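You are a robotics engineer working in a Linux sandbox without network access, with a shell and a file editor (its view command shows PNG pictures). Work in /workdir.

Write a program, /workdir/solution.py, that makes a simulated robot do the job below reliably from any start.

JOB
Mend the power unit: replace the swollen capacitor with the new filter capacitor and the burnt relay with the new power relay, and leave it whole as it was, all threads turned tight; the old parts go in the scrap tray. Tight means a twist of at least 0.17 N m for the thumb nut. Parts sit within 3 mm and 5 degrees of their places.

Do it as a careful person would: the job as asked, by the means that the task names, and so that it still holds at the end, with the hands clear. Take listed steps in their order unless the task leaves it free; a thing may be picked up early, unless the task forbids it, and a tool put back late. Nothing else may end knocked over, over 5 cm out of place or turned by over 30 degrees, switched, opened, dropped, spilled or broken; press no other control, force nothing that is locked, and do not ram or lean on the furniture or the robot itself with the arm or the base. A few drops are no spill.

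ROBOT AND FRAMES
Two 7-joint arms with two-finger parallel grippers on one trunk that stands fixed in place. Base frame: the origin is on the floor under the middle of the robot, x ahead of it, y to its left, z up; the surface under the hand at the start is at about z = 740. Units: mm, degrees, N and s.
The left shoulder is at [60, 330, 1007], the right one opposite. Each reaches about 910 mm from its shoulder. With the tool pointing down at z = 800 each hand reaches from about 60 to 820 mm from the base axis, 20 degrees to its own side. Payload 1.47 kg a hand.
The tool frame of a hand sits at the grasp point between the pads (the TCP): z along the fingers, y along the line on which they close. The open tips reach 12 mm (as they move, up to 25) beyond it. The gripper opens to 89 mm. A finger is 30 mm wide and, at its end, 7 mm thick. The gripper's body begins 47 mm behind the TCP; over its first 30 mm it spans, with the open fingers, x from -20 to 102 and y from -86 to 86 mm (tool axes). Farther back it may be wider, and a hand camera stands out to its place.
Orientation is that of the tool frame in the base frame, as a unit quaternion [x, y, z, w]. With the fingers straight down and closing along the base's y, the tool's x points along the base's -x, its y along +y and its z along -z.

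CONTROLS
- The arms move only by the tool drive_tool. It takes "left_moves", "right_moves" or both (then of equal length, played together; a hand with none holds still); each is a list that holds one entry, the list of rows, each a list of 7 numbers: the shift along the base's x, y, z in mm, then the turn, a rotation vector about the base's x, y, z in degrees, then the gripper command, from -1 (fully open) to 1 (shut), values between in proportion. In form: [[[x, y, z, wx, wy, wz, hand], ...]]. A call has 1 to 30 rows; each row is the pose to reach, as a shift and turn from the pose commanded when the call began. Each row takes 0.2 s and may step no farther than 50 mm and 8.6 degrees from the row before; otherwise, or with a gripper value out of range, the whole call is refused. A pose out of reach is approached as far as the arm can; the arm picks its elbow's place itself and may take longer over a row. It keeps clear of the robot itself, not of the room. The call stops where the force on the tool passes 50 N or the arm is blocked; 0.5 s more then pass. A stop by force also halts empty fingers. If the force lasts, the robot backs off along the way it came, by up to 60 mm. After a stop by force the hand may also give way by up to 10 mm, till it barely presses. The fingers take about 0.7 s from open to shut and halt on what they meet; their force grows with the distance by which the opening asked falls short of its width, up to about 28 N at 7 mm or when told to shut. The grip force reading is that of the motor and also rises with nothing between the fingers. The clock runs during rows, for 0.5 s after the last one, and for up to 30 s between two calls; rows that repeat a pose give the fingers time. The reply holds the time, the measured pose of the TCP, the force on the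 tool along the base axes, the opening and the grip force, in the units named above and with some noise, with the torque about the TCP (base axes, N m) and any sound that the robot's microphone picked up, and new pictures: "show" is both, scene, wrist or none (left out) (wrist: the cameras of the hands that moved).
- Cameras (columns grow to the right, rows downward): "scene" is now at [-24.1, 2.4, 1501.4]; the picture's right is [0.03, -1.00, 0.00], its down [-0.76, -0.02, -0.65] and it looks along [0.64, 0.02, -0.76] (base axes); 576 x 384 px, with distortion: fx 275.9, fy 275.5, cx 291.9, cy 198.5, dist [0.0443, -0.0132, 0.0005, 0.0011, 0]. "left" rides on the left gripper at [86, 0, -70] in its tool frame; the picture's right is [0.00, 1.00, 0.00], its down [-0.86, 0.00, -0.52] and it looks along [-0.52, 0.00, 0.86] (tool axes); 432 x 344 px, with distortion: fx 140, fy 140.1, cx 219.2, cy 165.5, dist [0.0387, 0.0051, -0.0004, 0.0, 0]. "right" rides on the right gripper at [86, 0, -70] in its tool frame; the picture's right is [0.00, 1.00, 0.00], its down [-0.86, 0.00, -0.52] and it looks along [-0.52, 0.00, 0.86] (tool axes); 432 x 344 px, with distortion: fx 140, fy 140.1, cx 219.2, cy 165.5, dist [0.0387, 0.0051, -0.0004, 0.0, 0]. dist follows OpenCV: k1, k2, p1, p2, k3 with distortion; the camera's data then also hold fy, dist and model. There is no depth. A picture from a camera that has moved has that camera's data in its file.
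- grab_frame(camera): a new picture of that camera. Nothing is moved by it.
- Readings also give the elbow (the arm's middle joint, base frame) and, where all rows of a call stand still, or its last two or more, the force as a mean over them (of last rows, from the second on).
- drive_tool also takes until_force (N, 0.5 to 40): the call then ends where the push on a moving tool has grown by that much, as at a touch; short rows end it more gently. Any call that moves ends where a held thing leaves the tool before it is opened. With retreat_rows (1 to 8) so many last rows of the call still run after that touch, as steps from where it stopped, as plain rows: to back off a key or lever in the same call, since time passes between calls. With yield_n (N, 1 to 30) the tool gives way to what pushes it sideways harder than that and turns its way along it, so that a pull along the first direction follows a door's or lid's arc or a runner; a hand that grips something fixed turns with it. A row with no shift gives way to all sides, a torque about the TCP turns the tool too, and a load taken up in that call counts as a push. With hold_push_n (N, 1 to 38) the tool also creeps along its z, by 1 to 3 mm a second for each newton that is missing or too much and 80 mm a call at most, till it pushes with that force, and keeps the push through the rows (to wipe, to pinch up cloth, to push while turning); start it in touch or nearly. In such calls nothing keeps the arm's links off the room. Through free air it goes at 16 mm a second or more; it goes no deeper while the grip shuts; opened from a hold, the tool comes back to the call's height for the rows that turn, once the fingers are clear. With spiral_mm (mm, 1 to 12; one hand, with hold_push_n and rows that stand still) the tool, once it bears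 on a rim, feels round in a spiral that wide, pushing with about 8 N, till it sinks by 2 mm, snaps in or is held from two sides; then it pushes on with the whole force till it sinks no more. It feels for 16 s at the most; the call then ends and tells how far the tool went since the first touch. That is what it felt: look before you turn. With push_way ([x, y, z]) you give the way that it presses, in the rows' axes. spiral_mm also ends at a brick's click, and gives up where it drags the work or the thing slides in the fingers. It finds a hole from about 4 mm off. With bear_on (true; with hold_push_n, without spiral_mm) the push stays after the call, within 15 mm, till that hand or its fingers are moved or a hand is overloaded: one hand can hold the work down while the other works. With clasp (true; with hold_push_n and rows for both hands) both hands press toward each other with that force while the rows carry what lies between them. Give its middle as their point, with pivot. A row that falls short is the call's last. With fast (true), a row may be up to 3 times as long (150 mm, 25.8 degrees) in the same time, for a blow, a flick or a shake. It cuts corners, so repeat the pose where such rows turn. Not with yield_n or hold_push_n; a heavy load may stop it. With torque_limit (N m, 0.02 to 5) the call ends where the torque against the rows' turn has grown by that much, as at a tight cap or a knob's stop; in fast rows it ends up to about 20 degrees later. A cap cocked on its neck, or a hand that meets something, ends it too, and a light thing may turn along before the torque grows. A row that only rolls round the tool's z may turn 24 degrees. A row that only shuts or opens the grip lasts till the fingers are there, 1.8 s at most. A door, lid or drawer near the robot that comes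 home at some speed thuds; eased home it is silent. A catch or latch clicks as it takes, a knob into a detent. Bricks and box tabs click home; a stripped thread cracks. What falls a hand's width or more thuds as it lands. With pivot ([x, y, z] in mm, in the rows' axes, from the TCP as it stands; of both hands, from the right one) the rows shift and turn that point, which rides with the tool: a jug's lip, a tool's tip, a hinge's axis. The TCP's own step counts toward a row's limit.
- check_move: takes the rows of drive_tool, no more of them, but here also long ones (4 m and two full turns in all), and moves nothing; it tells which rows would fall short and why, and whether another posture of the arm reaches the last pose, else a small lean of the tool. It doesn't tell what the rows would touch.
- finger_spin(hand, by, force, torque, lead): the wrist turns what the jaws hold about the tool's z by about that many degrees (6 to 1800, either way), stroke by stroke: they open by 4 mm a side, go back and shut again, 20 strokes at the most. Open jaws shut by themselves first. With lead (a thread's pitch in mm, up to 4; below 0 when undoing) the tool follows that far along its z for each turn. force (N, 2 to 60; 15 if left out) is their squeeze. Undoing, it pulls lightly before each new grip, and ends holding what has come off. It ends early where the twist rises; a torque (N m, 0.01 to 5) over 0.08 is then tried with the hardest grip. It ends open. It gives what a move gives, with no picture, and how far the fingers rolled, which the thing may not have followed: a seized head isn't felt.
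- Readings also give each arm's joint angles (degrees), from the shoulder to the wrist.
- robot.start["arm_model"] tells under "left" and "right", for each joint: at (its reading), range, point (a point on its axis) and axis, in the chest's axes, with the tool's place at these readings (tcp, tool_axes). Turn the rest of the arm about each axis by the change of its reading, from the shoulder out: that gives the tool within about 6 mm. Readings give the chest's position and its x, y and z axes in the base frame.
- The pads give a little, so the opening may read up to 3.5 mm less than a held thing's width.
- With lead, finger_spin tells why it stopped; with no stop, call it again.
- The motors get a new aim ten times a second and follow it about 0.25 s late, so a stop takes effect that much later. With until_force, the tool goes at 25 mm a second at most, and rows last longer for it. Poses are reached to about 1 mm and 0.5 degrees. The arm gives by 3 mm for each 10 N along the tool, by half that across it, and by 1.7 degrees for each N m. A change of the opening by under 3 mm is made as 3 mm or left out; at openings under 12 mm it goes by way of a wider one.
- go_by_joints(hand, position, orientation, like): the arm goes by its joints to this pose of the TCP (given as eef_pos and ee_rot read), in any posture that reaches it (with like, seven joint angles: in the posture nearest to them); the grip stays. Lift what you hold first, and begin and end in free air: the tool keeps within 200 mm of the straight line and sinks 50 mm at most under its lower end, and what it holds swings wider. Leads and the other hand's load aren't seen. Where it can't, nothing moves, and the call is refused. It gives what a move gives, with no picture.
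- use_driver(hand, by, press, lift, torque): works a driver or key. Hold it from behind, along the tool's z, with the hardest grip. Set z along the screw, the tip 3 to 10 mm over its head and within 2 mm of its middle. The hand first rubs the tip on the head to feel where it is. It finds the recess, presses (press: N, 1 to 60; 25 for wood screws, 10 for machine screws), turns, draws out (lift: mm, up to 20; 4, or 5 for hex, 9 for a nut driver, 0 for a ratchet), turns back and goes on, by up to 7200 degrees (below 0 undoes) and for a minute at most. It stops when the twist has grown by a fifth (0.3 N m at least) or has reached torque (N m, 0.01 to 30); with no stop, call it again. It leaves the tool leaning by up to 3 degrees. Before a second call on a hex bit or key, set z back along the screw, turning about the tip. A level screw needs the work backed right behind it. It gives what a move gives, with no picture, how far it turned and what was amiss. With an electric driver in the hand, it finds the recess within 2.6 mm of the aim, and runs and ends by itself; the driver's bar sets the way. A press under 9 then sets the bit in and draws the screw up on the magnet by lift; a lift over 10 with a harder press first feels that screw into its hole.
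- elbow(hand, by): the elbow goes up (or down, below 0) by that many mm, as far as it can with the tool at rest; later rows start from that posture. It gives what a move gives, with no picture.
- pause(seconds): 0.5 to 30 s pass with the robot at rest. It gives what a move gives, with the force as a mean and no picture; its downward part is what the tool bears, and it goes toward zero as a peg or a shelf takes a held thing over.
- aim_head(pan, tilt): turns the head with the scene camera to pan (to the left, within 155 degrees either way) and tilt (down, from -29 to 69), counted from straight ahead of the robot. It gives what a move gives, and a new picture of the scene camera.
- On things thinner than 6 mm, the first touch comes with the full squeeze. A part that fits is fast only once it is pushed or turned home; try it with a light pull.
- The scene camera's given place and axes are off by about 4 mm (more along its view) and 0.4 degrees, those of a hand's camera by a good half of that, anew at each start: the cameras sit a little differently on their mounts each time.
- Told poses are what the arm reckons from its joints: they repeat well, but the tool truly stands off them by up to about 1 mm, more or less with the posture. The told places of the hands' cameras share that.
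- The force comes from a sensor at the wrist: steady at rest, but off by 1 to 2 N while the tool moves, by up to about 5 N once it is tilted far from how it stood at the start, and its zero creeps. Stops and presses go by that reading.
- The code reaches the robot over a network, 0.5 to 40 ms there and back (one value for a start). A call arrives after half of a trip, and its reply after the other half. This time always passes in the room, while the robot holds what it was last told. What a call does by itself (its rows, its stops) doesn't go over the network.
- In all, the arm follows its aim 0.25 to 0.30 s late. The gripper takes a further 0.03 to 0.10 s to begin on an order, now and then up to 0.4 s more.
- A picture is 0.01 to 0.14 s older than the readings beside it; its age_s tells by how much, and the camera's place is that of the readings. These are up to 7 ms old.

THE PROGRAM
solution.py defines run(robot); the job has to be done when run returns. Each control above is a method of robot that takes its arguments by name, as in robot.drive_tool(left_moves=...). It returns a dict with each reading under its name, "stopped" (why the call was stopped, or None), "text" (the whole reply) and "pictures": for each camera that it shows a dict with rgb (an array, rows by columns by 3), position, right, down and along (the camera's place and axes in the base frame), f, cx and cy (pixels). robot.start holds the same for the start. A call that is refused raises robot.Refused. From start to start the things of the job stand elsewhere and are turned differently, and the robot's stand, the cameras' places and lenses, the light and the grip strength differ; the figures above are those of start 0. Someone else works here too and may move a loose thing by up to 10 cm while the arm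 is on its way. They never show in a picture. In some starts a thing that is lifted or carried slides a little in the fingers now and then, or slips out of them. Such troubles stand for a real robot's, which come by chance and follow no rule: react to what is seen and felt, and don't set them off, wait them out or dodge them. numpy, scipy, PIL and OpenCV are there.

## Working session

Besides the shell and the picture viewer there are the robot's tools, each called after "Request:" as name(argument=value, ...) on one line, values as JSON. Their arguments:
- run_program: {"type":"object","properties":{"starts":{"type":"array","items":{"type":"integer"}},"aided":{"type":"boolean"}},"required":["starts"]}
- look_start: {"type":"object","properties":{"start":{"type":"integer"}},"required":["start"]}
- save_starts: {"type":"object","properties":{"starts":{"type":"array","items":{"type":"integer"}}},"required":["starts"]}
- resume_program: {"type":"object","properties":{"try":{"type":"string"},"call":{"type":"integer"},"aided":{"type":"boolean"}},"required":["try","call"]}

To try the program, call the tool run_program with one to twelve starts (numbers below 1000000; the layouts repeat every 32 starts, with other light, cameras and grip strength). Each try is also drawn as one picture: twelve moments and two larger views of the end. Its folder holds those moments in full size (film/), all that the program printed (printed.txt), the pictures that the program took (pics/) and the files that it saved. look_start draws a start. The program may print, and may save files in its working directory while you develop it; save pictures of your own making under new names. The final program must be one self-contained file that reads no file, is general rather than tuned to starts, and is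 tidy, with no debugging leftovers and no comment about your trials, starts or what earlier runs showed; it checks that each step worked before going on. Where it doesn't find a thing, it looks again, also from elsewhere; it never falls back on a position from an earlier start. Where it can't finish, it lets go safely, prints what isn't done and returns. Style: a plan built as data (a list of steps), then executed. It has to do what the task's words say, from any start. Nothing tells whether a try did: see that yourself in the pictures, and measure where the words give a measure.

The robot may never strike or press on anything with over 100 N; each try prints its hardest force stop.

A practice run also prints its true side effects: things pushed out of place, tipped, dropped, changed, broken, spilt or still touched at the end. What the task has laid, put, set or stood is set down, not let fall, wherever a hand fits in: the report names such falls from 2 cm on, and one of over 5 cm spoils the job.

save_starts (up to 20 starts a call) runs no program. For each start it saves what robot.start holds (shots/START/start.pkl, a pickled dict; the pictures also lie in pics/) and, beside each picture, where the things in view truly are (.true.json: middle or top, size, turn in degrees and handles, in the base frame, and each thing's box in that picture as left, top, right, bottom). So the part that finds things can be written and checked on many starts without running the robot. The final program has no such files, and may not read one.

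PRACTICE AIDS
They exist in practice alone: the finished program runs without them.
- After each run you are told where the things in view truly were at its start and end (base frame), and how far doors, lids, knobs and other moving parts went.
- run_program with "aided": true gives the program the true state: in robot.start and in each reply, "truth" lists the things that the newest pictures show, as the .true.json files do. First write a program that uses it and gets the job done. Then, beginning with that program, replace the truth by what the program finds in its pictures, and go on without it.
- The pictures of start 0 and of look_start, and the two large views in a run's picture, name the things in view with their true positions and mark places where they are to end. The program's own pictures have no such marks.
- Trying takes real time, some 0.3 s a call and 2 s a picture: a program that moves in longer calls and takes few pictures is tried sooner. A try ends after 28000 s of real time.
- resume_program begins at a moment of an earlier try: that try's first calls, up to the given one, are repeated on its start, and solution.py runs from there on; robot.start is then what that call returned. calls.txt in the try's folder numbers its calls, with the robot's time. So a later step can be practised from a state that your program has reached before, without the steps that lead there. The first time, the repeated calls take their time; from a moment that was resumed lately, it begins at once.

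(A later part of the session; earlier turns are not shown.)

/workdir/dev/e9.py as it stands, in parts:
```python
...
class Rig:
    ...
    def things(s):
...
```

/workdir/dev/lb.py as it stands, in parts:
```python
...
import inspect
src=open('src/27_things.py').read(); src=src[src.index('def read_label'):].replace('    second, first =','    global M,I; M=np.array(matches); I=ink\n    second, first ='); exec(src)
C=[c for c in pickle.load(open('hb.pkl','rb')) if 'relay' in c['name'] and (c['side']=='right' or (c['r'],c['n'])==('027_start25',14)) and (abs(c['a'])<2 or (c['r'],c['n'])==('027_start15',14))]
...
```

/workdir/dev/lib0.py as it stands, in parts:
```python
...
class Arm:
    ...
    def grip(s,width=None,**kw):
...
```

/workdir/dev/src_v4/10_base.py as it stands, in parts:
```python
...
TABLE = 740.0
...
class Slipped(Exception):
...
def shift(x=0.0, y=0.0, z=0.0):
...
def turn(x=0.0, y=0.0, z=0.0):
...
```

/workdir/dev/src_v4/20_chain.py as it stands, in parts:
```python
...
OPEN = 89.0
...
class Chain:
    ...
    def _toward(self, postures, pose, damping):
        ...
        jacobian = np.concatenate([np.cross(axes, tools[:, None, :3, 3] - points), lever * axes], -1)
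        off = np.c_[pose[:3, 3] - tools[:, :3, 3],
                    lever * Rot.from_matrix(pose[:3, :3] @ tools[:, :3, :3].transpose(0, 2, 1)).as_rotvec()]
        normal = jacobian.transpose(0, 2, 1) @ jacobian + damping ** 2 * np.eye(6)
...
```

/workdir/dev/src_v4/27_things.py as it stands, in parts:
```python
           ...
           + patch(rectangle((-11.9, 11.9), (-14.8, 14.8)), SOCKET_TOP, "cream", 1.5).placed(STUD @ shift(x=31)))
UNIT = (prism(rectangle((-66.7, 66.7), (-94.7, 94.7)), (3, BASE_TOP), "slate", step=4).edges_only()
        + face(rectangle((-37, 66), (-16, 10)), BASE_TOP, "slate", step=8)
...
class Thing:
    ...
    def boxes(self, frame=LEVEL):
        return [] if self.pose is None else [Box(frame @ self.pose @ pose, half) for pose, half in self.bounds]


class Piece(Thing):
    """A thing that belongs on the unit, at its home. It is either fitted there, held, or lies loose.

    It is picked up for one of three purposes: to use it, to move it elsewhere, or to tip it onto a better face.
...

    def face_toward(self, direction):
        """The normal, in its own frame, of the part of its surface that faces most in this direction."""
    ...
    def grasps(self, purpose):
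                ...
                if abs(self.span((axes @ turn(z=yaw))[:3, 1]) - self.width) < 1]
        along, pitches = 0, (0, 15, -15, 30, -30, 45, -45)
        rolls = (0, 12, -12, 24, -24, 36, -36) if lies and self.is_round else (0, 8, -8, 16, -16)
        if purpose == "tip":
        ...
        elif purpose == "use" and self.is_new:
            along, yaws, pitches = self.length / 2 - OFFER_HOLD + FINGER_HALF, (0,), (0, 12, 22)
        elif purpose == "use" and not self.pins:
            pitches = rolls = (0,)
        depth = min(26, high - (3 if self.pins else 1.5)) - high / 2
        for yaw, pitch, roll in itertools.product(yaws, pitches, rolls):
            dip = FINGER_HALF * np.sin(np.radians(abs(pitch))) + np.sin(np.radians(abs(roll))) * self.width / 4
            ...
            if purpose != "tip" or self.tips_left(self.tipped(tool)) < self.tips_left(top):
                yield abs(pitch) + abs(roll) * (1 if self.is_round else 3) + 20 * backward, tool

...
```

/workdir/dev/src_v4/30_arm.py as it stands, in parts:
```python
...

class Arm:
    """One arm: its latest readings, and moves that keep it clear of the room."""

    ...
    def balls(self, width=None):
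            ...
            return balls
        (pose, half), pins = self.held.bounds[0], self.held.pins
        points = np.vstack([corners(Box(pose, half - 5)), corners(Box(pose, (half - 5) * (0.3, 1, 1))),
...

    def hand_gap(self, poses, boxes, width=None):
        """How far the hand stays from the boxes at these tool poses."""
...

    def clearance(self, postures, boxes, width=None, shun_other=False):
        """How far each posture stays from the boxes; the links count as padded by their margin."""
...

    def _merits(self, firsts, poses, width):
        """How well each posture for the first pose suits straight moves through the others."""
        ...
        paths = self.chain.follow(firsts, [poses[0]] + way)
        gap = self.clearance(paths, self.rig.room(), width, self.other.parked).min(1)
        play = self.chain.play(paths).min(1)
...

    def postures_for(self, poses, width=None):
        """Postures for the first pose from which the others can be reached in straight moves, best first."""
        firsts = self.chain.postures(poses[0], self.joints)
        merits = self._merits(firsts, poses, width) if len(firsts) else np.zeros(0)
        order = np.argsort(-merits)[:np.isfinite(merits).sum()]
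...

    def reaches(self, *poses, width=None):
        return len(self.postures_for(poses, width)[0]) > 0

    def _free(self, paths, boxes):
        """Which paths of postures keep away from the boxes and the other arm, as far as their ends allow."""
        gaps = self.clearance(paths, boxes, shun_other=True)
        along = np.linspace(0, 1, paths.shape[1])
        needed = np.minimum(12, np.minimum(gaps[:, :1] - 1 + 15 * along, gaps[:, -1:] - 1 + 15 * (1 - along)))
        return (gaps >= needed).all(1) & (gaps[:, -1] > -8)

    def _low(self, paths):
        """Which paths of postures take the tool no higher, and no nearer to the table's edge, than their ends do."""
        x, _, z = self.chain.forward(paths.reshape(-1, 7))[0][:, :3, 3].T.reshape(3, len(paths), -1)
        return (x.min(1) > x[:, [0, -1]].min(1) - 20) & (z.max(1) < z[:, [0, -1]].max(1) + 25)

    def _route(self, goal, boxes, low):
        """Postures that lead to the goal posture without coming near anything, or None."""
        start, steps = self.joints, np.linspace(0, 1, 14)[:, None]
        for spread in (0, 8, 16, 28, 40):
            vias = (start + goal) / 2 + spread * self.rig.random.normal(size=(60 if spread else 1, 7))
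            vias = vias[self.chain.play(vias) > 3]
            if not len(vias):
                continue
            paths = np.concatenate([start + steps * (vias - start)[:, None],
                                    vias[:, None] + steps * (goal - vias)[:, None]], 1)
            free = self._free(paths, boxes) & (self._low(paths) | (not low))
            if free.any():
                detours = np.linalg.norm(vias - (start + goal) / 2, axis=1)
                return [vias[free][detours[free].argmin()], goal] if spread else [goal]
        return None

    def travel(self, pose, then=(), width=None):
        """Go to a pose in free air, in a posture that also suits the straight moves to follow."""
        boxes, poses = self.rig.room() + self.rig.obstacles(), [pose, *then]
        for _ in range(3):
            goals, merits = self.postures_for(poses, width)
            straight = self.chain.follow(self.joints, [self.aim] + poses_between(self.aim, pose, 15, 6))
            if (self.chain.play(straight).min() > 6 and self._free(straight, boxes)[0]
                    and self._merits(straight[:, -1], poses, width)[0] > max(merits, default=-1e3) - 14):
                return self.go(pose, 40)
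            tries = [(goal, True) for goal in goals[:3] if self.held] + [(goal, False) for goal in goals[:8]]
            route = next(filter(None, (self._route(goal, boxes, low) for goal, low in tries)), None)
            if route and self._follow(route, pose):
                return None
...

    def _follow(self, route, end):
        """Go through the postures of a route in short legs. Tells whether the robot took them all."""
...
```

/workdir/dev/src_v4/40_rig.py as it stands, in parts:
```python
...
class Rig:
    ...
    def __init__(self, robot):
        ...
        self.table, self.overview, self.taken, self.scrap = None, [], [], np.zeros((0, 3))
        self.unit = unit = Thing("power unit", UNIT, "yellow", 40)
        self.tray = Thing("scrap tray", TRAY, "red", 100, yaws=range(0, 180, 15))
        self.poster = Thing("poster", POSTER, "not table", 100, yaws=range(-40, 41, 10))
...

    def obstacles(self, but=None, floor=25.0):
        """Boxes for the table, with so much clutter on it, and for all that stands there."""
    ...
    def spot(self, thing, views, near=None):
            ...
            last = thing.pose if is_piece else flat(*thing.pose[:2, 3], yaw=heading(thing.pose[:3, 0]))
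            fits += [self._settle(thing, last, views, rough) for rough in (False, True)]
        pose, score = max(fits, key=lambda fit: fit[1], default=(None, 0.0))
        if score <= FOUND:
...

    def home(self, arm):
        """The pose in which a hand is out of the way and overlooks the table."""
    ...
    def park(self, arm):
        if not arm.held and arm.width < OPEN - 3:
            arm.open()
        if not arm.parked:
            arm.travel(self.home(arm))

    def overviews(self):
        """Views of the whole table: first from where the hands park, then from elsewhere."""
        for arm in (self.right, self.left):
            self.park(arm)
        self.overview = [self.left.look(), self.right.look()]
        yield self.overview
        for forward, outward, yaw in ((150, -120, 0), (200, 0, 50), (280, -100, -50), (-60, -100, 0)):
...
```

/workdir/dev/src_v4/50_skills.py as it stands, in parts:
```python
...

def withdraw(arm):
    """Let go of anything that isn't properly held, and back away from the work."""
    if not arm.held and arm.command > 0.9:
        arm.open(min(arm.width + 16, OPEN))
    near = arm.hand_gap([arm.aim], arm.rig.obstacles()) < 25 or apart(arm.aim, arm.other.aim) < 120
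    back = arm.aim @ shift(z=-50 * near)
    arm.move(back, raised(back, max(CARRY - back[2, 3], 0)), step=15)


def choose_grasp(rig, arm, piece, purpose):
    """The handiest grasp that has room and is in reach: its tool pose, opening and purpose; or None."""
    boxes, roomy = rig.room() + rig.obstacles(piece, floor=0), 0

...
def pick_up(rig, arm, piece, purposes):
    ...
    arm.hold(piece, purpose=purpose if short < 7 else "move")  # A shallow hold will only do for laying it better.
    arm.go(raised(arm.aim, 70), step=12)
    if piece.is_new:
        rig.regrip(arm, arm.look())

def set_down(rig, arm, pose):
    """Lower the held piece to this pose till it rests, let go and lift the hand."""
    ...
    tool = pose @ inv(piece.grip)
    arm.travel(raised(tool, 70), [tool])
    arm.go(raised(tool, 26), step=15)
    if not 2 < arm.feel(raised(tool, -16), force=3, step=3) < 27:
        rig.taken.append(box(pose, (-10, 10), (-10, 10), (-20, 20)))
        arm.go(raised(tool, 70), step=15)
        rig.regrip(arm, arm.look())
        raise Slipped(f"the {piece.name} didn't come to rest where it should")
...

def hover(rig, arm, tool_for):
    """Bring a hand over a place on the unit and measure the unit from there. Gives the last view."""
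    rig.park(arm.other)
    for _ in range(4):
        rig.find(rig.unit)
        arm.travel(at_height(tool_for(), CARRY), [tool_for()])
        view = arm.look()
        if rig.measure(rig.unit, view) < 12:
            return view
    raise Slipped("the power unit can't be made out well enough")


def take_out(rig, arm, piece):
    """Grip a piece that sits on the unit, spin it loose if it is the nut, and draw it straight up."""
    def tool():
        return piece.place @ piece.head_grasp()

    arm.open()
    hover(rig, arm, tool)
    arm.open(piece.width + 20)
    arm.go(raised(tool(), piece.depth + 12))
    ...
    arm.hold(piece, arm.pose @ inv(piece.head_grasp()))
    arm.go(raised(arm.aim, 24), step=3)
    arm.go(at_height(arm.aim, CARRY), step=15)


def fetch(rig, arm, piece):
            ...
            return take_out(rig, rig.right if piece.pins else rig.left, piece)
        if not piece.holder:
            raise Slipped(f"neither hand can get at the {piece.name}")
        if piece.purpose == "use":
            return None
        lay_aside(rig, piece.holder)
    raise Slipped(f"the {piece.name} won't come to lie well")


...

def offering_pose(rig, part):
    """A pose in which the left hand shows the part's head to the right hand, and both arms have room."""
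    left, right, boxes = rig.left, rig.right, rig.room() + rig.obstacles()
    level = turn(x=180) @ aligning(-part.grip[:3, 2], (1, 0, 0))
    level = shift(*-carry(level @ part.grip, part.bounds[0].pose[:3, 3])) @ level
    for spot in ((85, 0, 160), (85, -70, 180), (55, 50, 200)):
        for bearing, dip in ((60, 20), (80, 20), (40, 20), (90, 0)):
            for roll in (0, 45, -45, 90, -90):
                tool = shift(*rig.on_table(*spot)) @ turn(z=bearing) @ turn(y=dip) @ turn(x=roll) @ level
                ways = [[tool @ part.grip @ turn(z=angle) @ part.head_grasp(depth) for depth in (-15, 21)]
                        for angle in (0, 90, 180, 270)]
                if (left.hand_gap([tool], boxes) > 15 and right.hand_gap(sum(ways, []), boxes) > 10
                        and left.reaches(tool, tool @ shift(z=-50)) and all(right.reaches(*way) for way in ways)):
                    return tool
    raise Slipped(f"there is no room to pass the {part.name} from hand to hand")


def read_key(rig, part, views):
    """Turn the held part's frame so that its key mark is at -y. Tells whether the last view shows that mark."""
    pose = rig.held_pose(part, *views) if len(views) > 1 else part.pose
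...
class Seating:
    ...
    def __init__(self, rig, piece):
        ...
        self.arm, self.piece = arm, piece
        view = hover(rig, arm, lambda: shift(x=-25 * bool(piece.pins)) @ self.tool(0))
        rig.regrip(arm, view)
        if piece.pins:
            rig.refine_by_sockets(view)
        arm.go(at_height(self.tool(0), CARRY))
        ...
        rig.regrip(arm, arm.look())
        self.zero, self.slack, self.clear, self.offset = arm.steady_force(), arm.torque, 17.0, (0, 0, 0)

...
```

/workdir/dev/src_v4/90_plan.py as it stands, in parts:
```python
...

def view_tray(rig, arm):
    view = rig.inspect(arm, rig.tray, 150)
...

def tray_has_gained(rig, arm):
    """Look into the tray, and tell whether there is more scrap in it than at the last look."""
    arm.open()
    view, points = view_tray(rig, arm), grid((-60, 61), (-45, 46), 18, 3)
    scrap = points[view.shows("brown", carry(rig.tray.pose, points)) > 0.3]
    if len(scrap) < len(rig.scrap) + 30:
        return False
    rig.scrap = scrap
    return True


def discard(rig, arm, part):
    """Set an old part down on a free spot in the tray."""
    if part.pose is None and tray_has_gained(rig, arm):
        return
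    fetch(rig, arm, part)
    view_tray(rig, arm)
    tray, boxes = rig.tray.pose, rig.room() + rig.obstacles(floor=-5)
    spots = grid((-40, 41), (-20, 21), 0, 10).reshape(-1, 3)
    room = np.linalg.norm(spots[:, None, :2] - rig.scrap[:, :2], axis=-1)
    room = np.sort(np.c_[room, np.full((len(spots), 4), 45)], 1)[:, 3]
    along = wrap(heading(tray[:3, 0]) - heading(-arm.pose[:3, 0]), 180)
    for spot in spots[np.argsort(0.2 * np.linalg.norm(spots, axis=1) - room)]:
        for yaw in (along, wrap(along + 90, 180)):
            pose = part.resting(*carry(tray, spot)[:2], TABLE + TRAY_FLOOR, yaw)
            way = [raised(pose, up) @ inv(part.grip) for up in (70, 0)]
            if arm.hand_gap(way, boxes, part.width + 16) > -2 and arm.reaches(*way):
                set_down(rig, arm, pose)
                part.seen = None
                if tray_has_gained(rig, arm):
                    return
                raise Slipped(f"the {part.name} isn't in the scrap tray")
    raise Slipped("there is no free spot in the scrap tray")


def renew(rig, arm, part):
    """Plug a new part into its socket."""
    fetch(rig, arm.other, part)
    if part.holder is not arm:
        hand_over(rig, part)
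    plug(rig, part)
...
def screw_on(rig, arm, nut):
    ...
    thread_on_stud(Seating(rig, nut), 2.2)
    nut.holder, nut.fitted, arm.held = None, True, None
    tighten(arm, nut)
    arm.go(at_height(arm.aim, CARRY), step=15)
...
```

View /workdir/v/m.png

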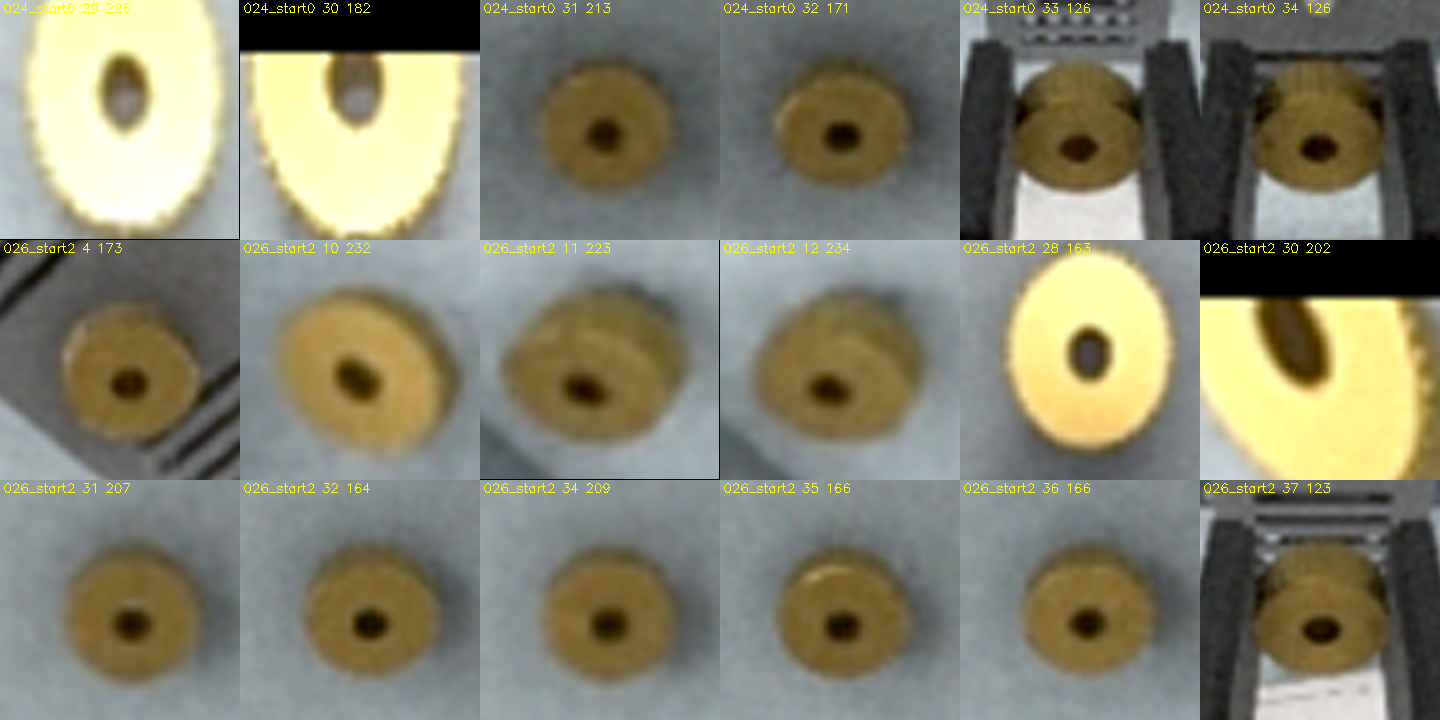

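```bash
cd /workdir/dev; python3 - <<'E'
from sub import *
sub('20_chain.py',('''        off = np.c_[pose[:3, 3] - tools[:, :3, 3],
                    lever * Rot.from_matrix(pose[:3, :3] @ tools[:, :3, :3].transpose(0, 2, 1)).as_rotvec()]''',
'''        off = np.c_[pose[..., :3, 3] - tools[:, :3, 3],
                    lever * Rot.from_matrix(pose[..., :3, :3] @ tools[:, :3, :3].transpose(0, 2, 1)).as_rotvec()]'''))
between('30_arm.py','        (pose, half), pins = self.held.bounds[0], self.held.pins','    def hand_gap(','''        pose, half = self.held.bounds[0]
        filling = itertools.product(*(np.linspace(6 - reach, reach - 6, int(reach / 9) + 1) for reach in half))
        points = np.vstack([carry(pose, list(filling)), [(0, y, 6 - self.held.pins) for y in (-5, 5)]])
        return np.vstack([balls, np.c_[carry(self.held.grip, points), np.full(len(points), 7)]])

''')
sub('30_arm.py',('''    def clearance(self, postures''','''    def above(self, pose):
        """The lowest pose straight above this one in which the hand and its load are clear of the things."""
        boxes, poses = self.rig.obstacles(floor=LOW_CLUTTER), [raised(pose, up) for up in range(0, 120, 4)]
        return next((each for each in poses if self.hand_gap([each], boxes) > 8), poses[-1])

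    def clearance(self, postures'''),
('''class Arm:
''','''# Low things that aren't looked for, such as the spares holder, count as a layer on the table.
LOW_CLUTTER, CLUTTER = 10.0, 18.0


class Arm:
'''),
('''    def _merits(self, firsts, poses, width):''','''    def _merits(self, firsts, poses, width, boxes=()):'''),
('self.clearance(paths, self.rig.room(), width, self.other.parked)','self.clearance(paths, [*self.rig.room(), *boxes], width, self.other.parked)'),
('def postures_for(self, poses, width=None):','def postures_for(self, poses, width=None, boxes=()):'),
('self._merits(firsts, poses, width) if','self._merits(firsts, poses, width, boxes) if'),
('''    def reaches(self, *poses, width=None):
        return len(self.postures_for(poses, width)[0]) > 0''','''    def reaches(self, *poses, width=None, boxes=()):
        return len(self.postures_for(poses, width, boxes)[0]) > 0'''))
between('30_arm.py','    def _free(','    def _follow(','''    def _free(self, paths, boxes):
        """Which paths of postures keep away from the boxes and the other arm, as far as their ends allow."""
        gaps = self.clearance(paths, boxes, shun_other=True)
        along = np.linspace(0, 1, paths.shape[1])
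        needed = np.minimum(gaps[:, :1] - 2 + 15 * along, gaps[:, -1:] - 2 + 15 * (1 - along))
        return (gaps >= np.minimum(needed, 5 if self.held else 12)).all(1) & (gaps[:, -1] > -8)

    def _route(self, goal, boxes):
        """Postures that lead to the goal posture without coming near anything, or None."""
        start, steps = self.joints, np.linspace(0, 1, 14)[:, None]
        for spread in (0, 8, 16, 28, 40):
            vias = (start + goal) / 2 + spread * self.rig.random.normal(size=(60 if spread else 1, 7))
            vias = vias[self.chain.play(vias) > 3]
            if not len(vias):
                continue
            paths = np.concatenate([start + steps * (vias - start)[:, None],
                                    vias[:, None] + steps * (goal - vias)[:, None]], 1)
            free = self._free(paths, boxes)
            if free.any():
                detours = np.linalg.norm(vias - (start + goal) / 2, axis=1)
                return [vias[free][detours[free].argmin()], goal] if spread else [goal]
        return None

    def _kept_low(self, poses, boxes):
        """Bend a way so that the load stays low and far from the table's edges, where a fall does least harm."""
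        stations = np.clip(np.arange(-4, len(poses) + 4), 0, len(poses) - 1)
        poses, balls = np.array(poses)[stations], self.balls()
        middles = (poses @ self.held.grip @ self.held.bounds[0].pose)[:, :3, 3]
        course = np.linspace(middles[0], middles[-1], stations[-1] + 1)[stations]
        across = unit_vector(np.cross(UP, course[-1] - course[0] + (0, 1e-3, 0)))
        offsets = np.array([14 * out * across + 10 * up * UP for out in range(-11, 12) for up in range(-7, 11)])
        steps = np.linalg.norm(offsets[:, None] - offsets, axis=-1)
        steps, home = np.where(steps < 18, np.hypot(steps, 12), np.inf), np.abs(offsets).sum(1).argmin()
        total, came = np.where(np.arange(len(offsets)) == home, 0, np.inf), []
        for pose, middle, spots in zip(poses[1:], middles[1:], course[1:, None] + offsets):
            inland = np.maximum(self.rig.inland(spots), 20)
            options = total + steps * (np.maximum(spots[:, 2] - TABLE, 1) * (1 + (140 / inland) ** 2))[:, None]
            came.append(options.argmin(1))
            total = options.min(1)
            live = np.isfinite(total) & (spots[:, 2] > TABLE)
            gaps = distance_to(boxes, carry(pose, balls[:, :3]) + (spots[live] - middle)[:, None]) - balls[:, 3]
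            total[live] += 300 * np.maximum(12 - gaps.min(1), 0) ** 2
            total[~live] = np.inf
        nodes = [home]
        for before in reversed(came):
            nodes.insert(0, before[nodes[0]])
        bends = offsets[nodes]
        bends[1:-1] = (bends[:-2] + 2 * bends[1:-1] + bends[2:]) / 4
        poses[:, :3, 3] += course + bends - middles
        return list(poses)

    def _low_route(self, goal, boxes):
        """Postures that lead to the goal posture while the load stays low, or None."""
        postures = np.linspace(self.joints, goal, 25)
        poses = np.array(self._kept_low(self.chain.forward(postures)[0], boxes))
        postures = self.chain.follow(np.pad(postures, ((4, 4), (0, 0)), "edge"), [poses] * 4)[:, -1]
        for stride in (4, 2):
            route = postures[::stride]
            path = np.vstack([np.linspace(a, b, 4) for a, b in zip(route, route[1:])])
            if self.chain.play(route[1:]).min() > 3 and self._free(path[None], boxes)[0]:
                return list(route[1:])
        return None

    def travel(self, pose, then=(), width=None):
        """Go to a pose in free air, in a posture that also suits the straight moves to follow."""
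        poses = [pose, *then]
        boxes = self.rig.room() + self.rig.obstacles(floor=LOW_CLUTTER if self.held else CLUTTER)
        for _ in range(3):
            goals, merits = self.postures_for(poses, width)
            way = [self.aim] + poses_between(self.aim, pose, 15, 6)
            is_bent = self.held and len(way) > 2
            way = self._kept_low(way, boxes) if is_bent else way
            path = self.chain.follow(self.joints, way)
            if (self.chain.play(path).min() > 6 and self._free(path, boxes)[0]
                    and self._merits(path[:, -1], poses, width)[0] > max(merits, default=-1e3) - (40 if self.held else 14)):
                return self._check(self.move(*way[1:]) if is_bent else self.move(pose, step=40))
            routes = itertools.chain((self._low_route(goal, boxes) for goal in goals[:5] if self.held),
                                     (self._route(goal, boxes) for goal in goals[:8]))
            route = next(filter(None, routes), None)
            if route and self._follow(route, pose):
                return None
        raise Slipped(f"the {self.side} arm has no free way to {np.round(pose[:3, 3])}")

''')
sub('40_rig.py',('def obstacles(self, but=None, floor=25.0):','def obstacles(self, but=None, floor=CLUTTER):'),
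('''    def home(self, arm):''','''    def inland(self, points):
        """How far these points are from the nearest edge of the table."""
        low, high = np.array(self.table).T
        return np.minimum(points[..., :2] - low, high - points[..., :2]).min(-1)

    def home(self, arm):'''),
('''            fits += [self._settle(thing, last, views, rough) for rough in (False, True)]
''','''            fits += [self._settle(thing, shift(x, y) @ last, views, False) for x, y in circle(2, 5)]
            fits += [self._settle(thing, pose, views) for pose in thing.look_alikes(last)]
'''),
('''        self.unit = unit = Thing("power unit", UNIT, "yellow", 40)
''','''        self.unit = unit = Thing("power unit", UNIT, "yellow", 40, UNIT.solids + SOCKET_BLOCKS)
'''))
sub('27_things.py',('''UNIT = (prism(''','''SOCKET_BLOCKS = [box(STUD @ shift(x=x), (-14, 14), (-15, 15), (BASE_TOP, SOCKET_TOP)) for x in (-31, 31)]
UNIT = (prism('''),
('''        return [] if self.pose is None else [Box(frame @ self.pose @ pose, half) for pose, half in self.bounds]
''','''        return [] if self.pose is None else [Box(frame @ self.pose @ pose, half) for pose, half in self.bounds]

    def look_alikes(self, pose):
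        """This pose, and others that may be taken for it."""
        return [pose]
'''),
('''    def face_toward(self, direction):''','''    def look_alikes(self, pose):
        middle = self.bounds[0].pose
        flipped = pose @ middle @ turn(y=180) @ inv(middle)
        return [pose, raised(flipped, -self.pins * round(pose[2, 2]))]

    def face_toward(self, direction):'''),
('''        along, pitches = 0, (0, 15, -15, 30, -30, 45, -45)
''','''        alongs, pitches = (0, 7, -7), (0, 15, -15, 30, -30, 45, -45)
'''),
('''            along, yaws, pitches = self.length / 2 - OFFER_HOLD + FINGER_HALF, (0,), (0, 12, 22)
''','''            alongs, yaws, pitches = (self.length / 2 - OFFER_HOLD + FINGER_HALF,), (0,), (0, 12, 22)
'''),
('            pitches = rolls = (0,)\n','            alongs = pitches = rolls = (0,)\n'),
('for yaw, pitch, roll in itertools.product(yaws, pitches, rolls):','for yaw, along, pitch, roll in itertools.product(yaws, alongs, pitches, rolls):'),
('yield abs(pitch) + abs(roll) * (1','yield 2 * abs(along) + abs(pitch) + abs(roll) * (1'))

between('50_skills.py','def withdraw(','def choose_grasp(','''def withdraw(arm):
    """Let go of anything that isn't properly held, and back away from the work."""
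    if arm.held:
        return arm.move(arm.above(arm.aim), step=8)
    if arm.command > 0.9:
        arm.open(min(arm.width + 16, OPEN))
    near = arm.hand_gap([arm.aim], arm.rig.obstacles()) < 25 or apart(arm.aim, arm.other.aim) < 120
    back = arm.aim @ shift(z=-50 * near)
    return arm.move(back, raised(back, max(HOVER - back[2, 3], 0)), step=15)


''')
s=open('src/50_skills.py').read().replace('CARRY','HOVER'); open('src/50_skills.py','w').write(s)
s=open('src/90_plan.py').read().replace('CARRY','HOVER'); open('src/90_plan.py','w').write(s)
sub('50_skills.py',('    arm.go(raised(arm.aim, 70), step=12)\n','    arm.go(arm.above(arm.aim), step=8)\n'),
('''    arm.travel(raised(tool, 70), [tool])
    arm.go(raised(tool, 26), step=15)
''','''    arm.travel(arm.above(tool), [tool])
'''),
('''        arm.go(raised(tool, 70), step=15)
        rig.regrip''','''        arm.go(arm.above(arm.aim), step=8)
        rig.regrip'''),
('''    arm.go(raised(arm.aim, 24), step=3)
    arm.go(at_height(arm.aim, HOVER), step=15)
''','''    arm.go(raised(arm.aim, 14), step=3)
    arm.go(arm.above(arm.aim), step=8)
'''),
('''        if not piece.holder:
            raise Slipped(f"neither hand can get at the {piece.name}")
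        if piece.purpose == "use":
            return None
        lay_aside(rig, piece.holder)
''','''        if not piece.holder:
            drag_clear(rig, piece)
        elif piece.purpose == "use":
            return None
        else:
            lay_aside(rig, piece.holder)
'''),
('''def set_down(''','''def drag_clear(rig, piece):
    """Draw a piece away from what hems it in, with the shut fingers of either hand on its top."""
    middle, half = piece.middle, piece.span(piece.top) / 2
    top = middle + UP * (half + piece.pins * (piece.top[2] < -0.5) + tip_reach(0))
    boxes = rig.room() + rig.obstacles(piece, floor=0)
    walls = [each for each in boxes if corners(each)[:, 2].max() > middle[2] - half + 6]

    def room(bearing):
        spots = middle + np.outer((8, 20, 35), turn(z=bearing)[:3, 0])
        return np.minimum(distance_to(walls, spots), rig.inland(spots)).sum()

    for bearing in sorted(range(0, 360, 15), key=room, reverse=True)[:5]:
        for arm, lean, ahead, yaw in itertools.product((rig.left, rig.right), (0, LEAN), (-8, 0, 5), (0, 180, 90, -90)):
            way = turn(z=bearing)[:3, 0]
            start = shift(*top + ahead * way) @ turn(y=-lean) @ over(0, 0, 0, bearing + yaw)
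            poses = [raised(start, 40), start, shift(*36 * way) @ start]
            if arm.hand_gap(poses, boxes, 0) > 1 and arm.reaches(*poses, width=0):
                rig.park(arm.other)
                arm.shut()
                arm.travel(poses[0], poses[1:])
                if arm.feel(raised(start, -10), force=2, step=3):
                    arm.move(shift(*36 * way) @ arm.aim, step=3, hold_push_n=2, push_way=[0, 0, -1])
                return arm.go(raised(arm.aim, 40), step=8)
    raise Slipped(f"neither hand can get at the {piece.name}")


def set_down('''))
between('50_skills.py','def offering_pose(','def read_key(','''def offering_pose(rig, part):
    """A low pose in which the left hand shows the part's head to the right hand, and both arms have room."""
    left, right, boxes = rig.left, rig.right, rig.obstacles(floor=0)
    level = turn(x=180) @ aligning(-part.grip[:3, 2], (1, 0, 0))
    level = shift(*-carry(level @ part.grip, part.bounds[0].pose[:3, 3])) @ level
    for height, x, y, bearing, dip in itertools.product((55, 75, 100, 130, 170), (120, 100), (-30, 30, -90, 90),
                                                        (90, 70, 110, 50), (35, 20)):
        tool = shift(*rig.on_table(x, y, height)) @ turn(z=bearing) @ turn(y=dip) @ level
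        ways = [[tool @ part.grip @ turn(z=angle) @ part.head_grasp(depth) for depth in (-15, 21)]
                for angle in (0, 90, 180, 270)]
        if (left.hand_gap([tool], rig.obstacles(floor=LOW_CLUTTER)) > 10
                and right.hand_gap(sum(ways, []), boxes, part.width + 22) > 8
                and left.reaches(tool, tool @ shift(z=-50), boxes=boxes)
                and all(right.reaches(*way, width=part.width + 22, boxes=boxes) for way in ways)):
            return tool
    raise Slipped(f"there is no room to pass the {part.name} from hand to hand")


''')
between('50_skills.py','        view = hover(rig, arm, lambda: shift(x=-25','        self.zero, self.slack','''        rig.park(arm.other)
        for _ in range(4):
            rig.find(rig.unit)
            arm.travel(arm.above(self.tool(35 if piece.pins else 20)), [self.tool(0)])
            view = arm.look()
            rig.regrip(arm, view)
            if rig.measure(rig.unit, view) < 8:
                break
        else:
            raise Slipped("the power unit can't be made out well enough")
        if piece.pins:
            rig.refine_by_sockets(view)
        if self.height > 45:
            arm.go(self.tool(self.height))
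            arm.go(self.tool(25), step=10)
            rig.regrip(arm, arm.look())
''')
between('50_skills.py','def hover(','def take_out(','')
sub('50_skills.py',('''    arm.open()
    hover(rig, arm, tool)
''','''    arm.open()
    rig.park(arm.other)
    for _ in range(4):
        rig.find(rig.unit)
        arm.travel(at_height(tool(), HOVER), [tool()])
        if rig.measure(rig.unit, arm.look()) < 12:
            break
    else:
        raise Slipped("the power unit can't be made out well enough")
'''))
between('90_plan.py','def view_tray(','def renew(','''def tray_has_gained(rig, arm):
    """Look into the tray, and tell whether there is more scrap in it than at the last look."""
    view, points = rig.inspect(arm, rig.tray, 150), grid((-60, 61), (-45, 46), 18, 3)
    if not view:
        raise Slipped("the scrap tray is out of reach")
    scrap = points[view.shows("brown", carry(rig.tray.pose, points)) > 0.3]
    if len(scrap) < len(rig.scrap) + 30:
        return False
    rig.scrap = scrap
    return True


def spot_in_tray(rig, arm):
    """The pose in which the held part would rest in the tray, as far from other scrap as the hand has room."""
    rig.find(rig.tray)
    part, tray, boxes = arm.held, rig.tray.pose, rig.room() + rig.obstacles(floor=-5)
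    spots = grid((-40, 41), (-20, 21), 0, 10).reshape(-1, 3)
    room = np.linalg.norm(spots[:, None, :2] - rig.scrap[:, :2], axis=-1)
    room = np.sort(np.c_[room, np.full((len(spots), 4), 45)], 1)[:, 3]
    along = wrap(heading(tray[:3, 0]) - heading(-arm.pose[:3, 0]), 180)
    for spot in spots[np.argsort(0.2 * np.linalg.norm(spots, axis=1) - room)]:
        for yaw in (along, wrap(along + 90, 180)):
            pose = part.resting(*carry(tray, spot)[:2], TABLE + TRAY_FLOOR, yaw)
            way = [raised(pose, up) @ inv(part.grip) for up in (70, 0)]
            if arm.hand_gap(way, boxes, part.width + 16) > -2 and arm.reaches(*way):
                return pose
    raise Slipped("there is no free spot in the scrap tray")


def discard(rig, arm, part):
    """Set an old part down on a free spot in the tray."""
    if part.pose is None and tray_has_gained(rig, arm):
        return
    fetch(rig, arm, part)
    approach(rig, arm, rig.tray, lambda: spot_in_tray(rig, arm) @ inv(part.grip), 30)
    set_down(rig, arm, spot_in_tray(rig, arm))
    part.seen = None
    if not tray_has_gained(rig, arm):
        raise Slipped(f"the {part.name} isn't in the scrap tray")


''')
between('50_skills.py','''        rig.park(arm.other)
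        for _ in range(4):
            rig.find(rig.unit)
            arm.travel(arm.above''','        if piece.pins:\n            rig.refine','''        view = approach(rig, arm, rig.unit, lambda: self.tool(0), 35 if piece.pins else 20)
''')
between('50_skills.py','''    rig.park(arm.other)
    for _ in range(4):
        rig.find(rig.unit)
        arm.travel(at_height''','    arm.open(piece.width + 20)','''    approach(rig, arm, rig.unit, tool, HOVER - tool()[2, 3])
''')
sub('50_skills.py',('def take_out(','''def approach(rig, arm, thing, tool_for, height):
    """Bring a hand over its place at a thing, and measure the thing and the hand's load from there. Gives the view."""
    rig.park(arm.other)
    for _ in range(4):
        rig.find(thing)
        tool = tool_for()
        arm.travel(arm.above(raised(tool, height)), [tool])
        view = arm.look()
        if arm.held:
            rig.regrip(arm, view)
        if rig.measure(thing, view) < 10:
            return view
    raise Slipped(f"the {thing.name} can't be made out well enough")


def take_out('''),
('''    approach(rig, arm, rig.unit, tool, HOVER - tool()[2, 3])
''','''    approach(rig, arm, rig.unit, tool, 55)
'''))
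sub('90_plan.py',('''    nut.holder, nut.fitted, arm.held = None, True, None
''','''    centred = nut.pose @ nut.head_grasp()
    nut.holder, nut.fitted, arm.held = None, True, None
    if np.linalg.norm((centred - arm.pose)[:2, 3]) > 2:
        arm.open(nut.width + 10)
        arm.go(centred, step=5)
'''),('''    rig.find(rig.tray)
    part, tray''','''    part, tray'''))
E
sed -n 1,12p src/50_skills.py; grep -n "hover\|view_tray" src/* dbg.py parts.py
```

```text
# ---------------------------------------------------------------- picking up and setting down

STAND_OFF = 55.0
HOVER = TABLE + 160.0


def withdraw(arm):
    """Let go of anything that isn't properly held, and back away from the work."""
    if arm.held:
        return arm.move(arm.above(arm.aim), step=8)
    if arm.command > 0.9:
        arm.open(min(arm.width + 16, OPEN))
parts.py:5:    view = hover(rig, arm, lambda: shift(x=-25, z=45) @ part.place @ inv(part.grip)); rig.regrip(arm, view); roll_of(rig, part)
parts.py:6:    view_tray(rig, arm)
```

```bash
cd /workdir; ls dev dev/src; wc -l dev/src/*
```

```text
dev:
avg.py
ba.py
build.sh
cat.pkl
dbg.py
ds.py
e1.py
e2.py
e3.py
e4.py
e5.py
e6.py
e7.py
e8.py
e9.py
ec.py
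ef.py
fake.py
geo.py
hb.pkl
hb.py
hb2.pkl
hb2.py
hb3.py
hb4.py
hb5.py
kin.py
layouts.pkl
lb.py
lg.sh
lib0.py
mont.py
parts.py
quick.py
resume.py
sb.pkl
sb.py
sb2.py
show.py
src
src_v1
src_v2
src_v3
src_v4
sub.py
t1.py
t10.py
t11.py
t12.py
t13.py
t14.py
t15.py
t16.py
t2.py
t3.py
t4.py
t5.py
t6.py
t7.py
t8.py
t9.py
truth.py
u1.py
u2.py
ub.py
vis.py
x1.py
x2.py
x_peck.py

dev/src:
10_base.py
20_chain.py
22_shapes.py
25_view.py
27_things.py
30_arm.py
40_rig.py
50_skills.py
90_plan.py
  118 dev/src/10_base.py
  116 dev/src/20_chain.py
  115 dev/src/22_shapes.py
  294 dev/src/25_view.py
  235 dev/src/27_things.py
  296 dev/src/30_arm.py
  238 dev/src/40_rig.py
  388 dev/src/50_skills.py
  171 dev/src/90_plan.py
 1971 total
```

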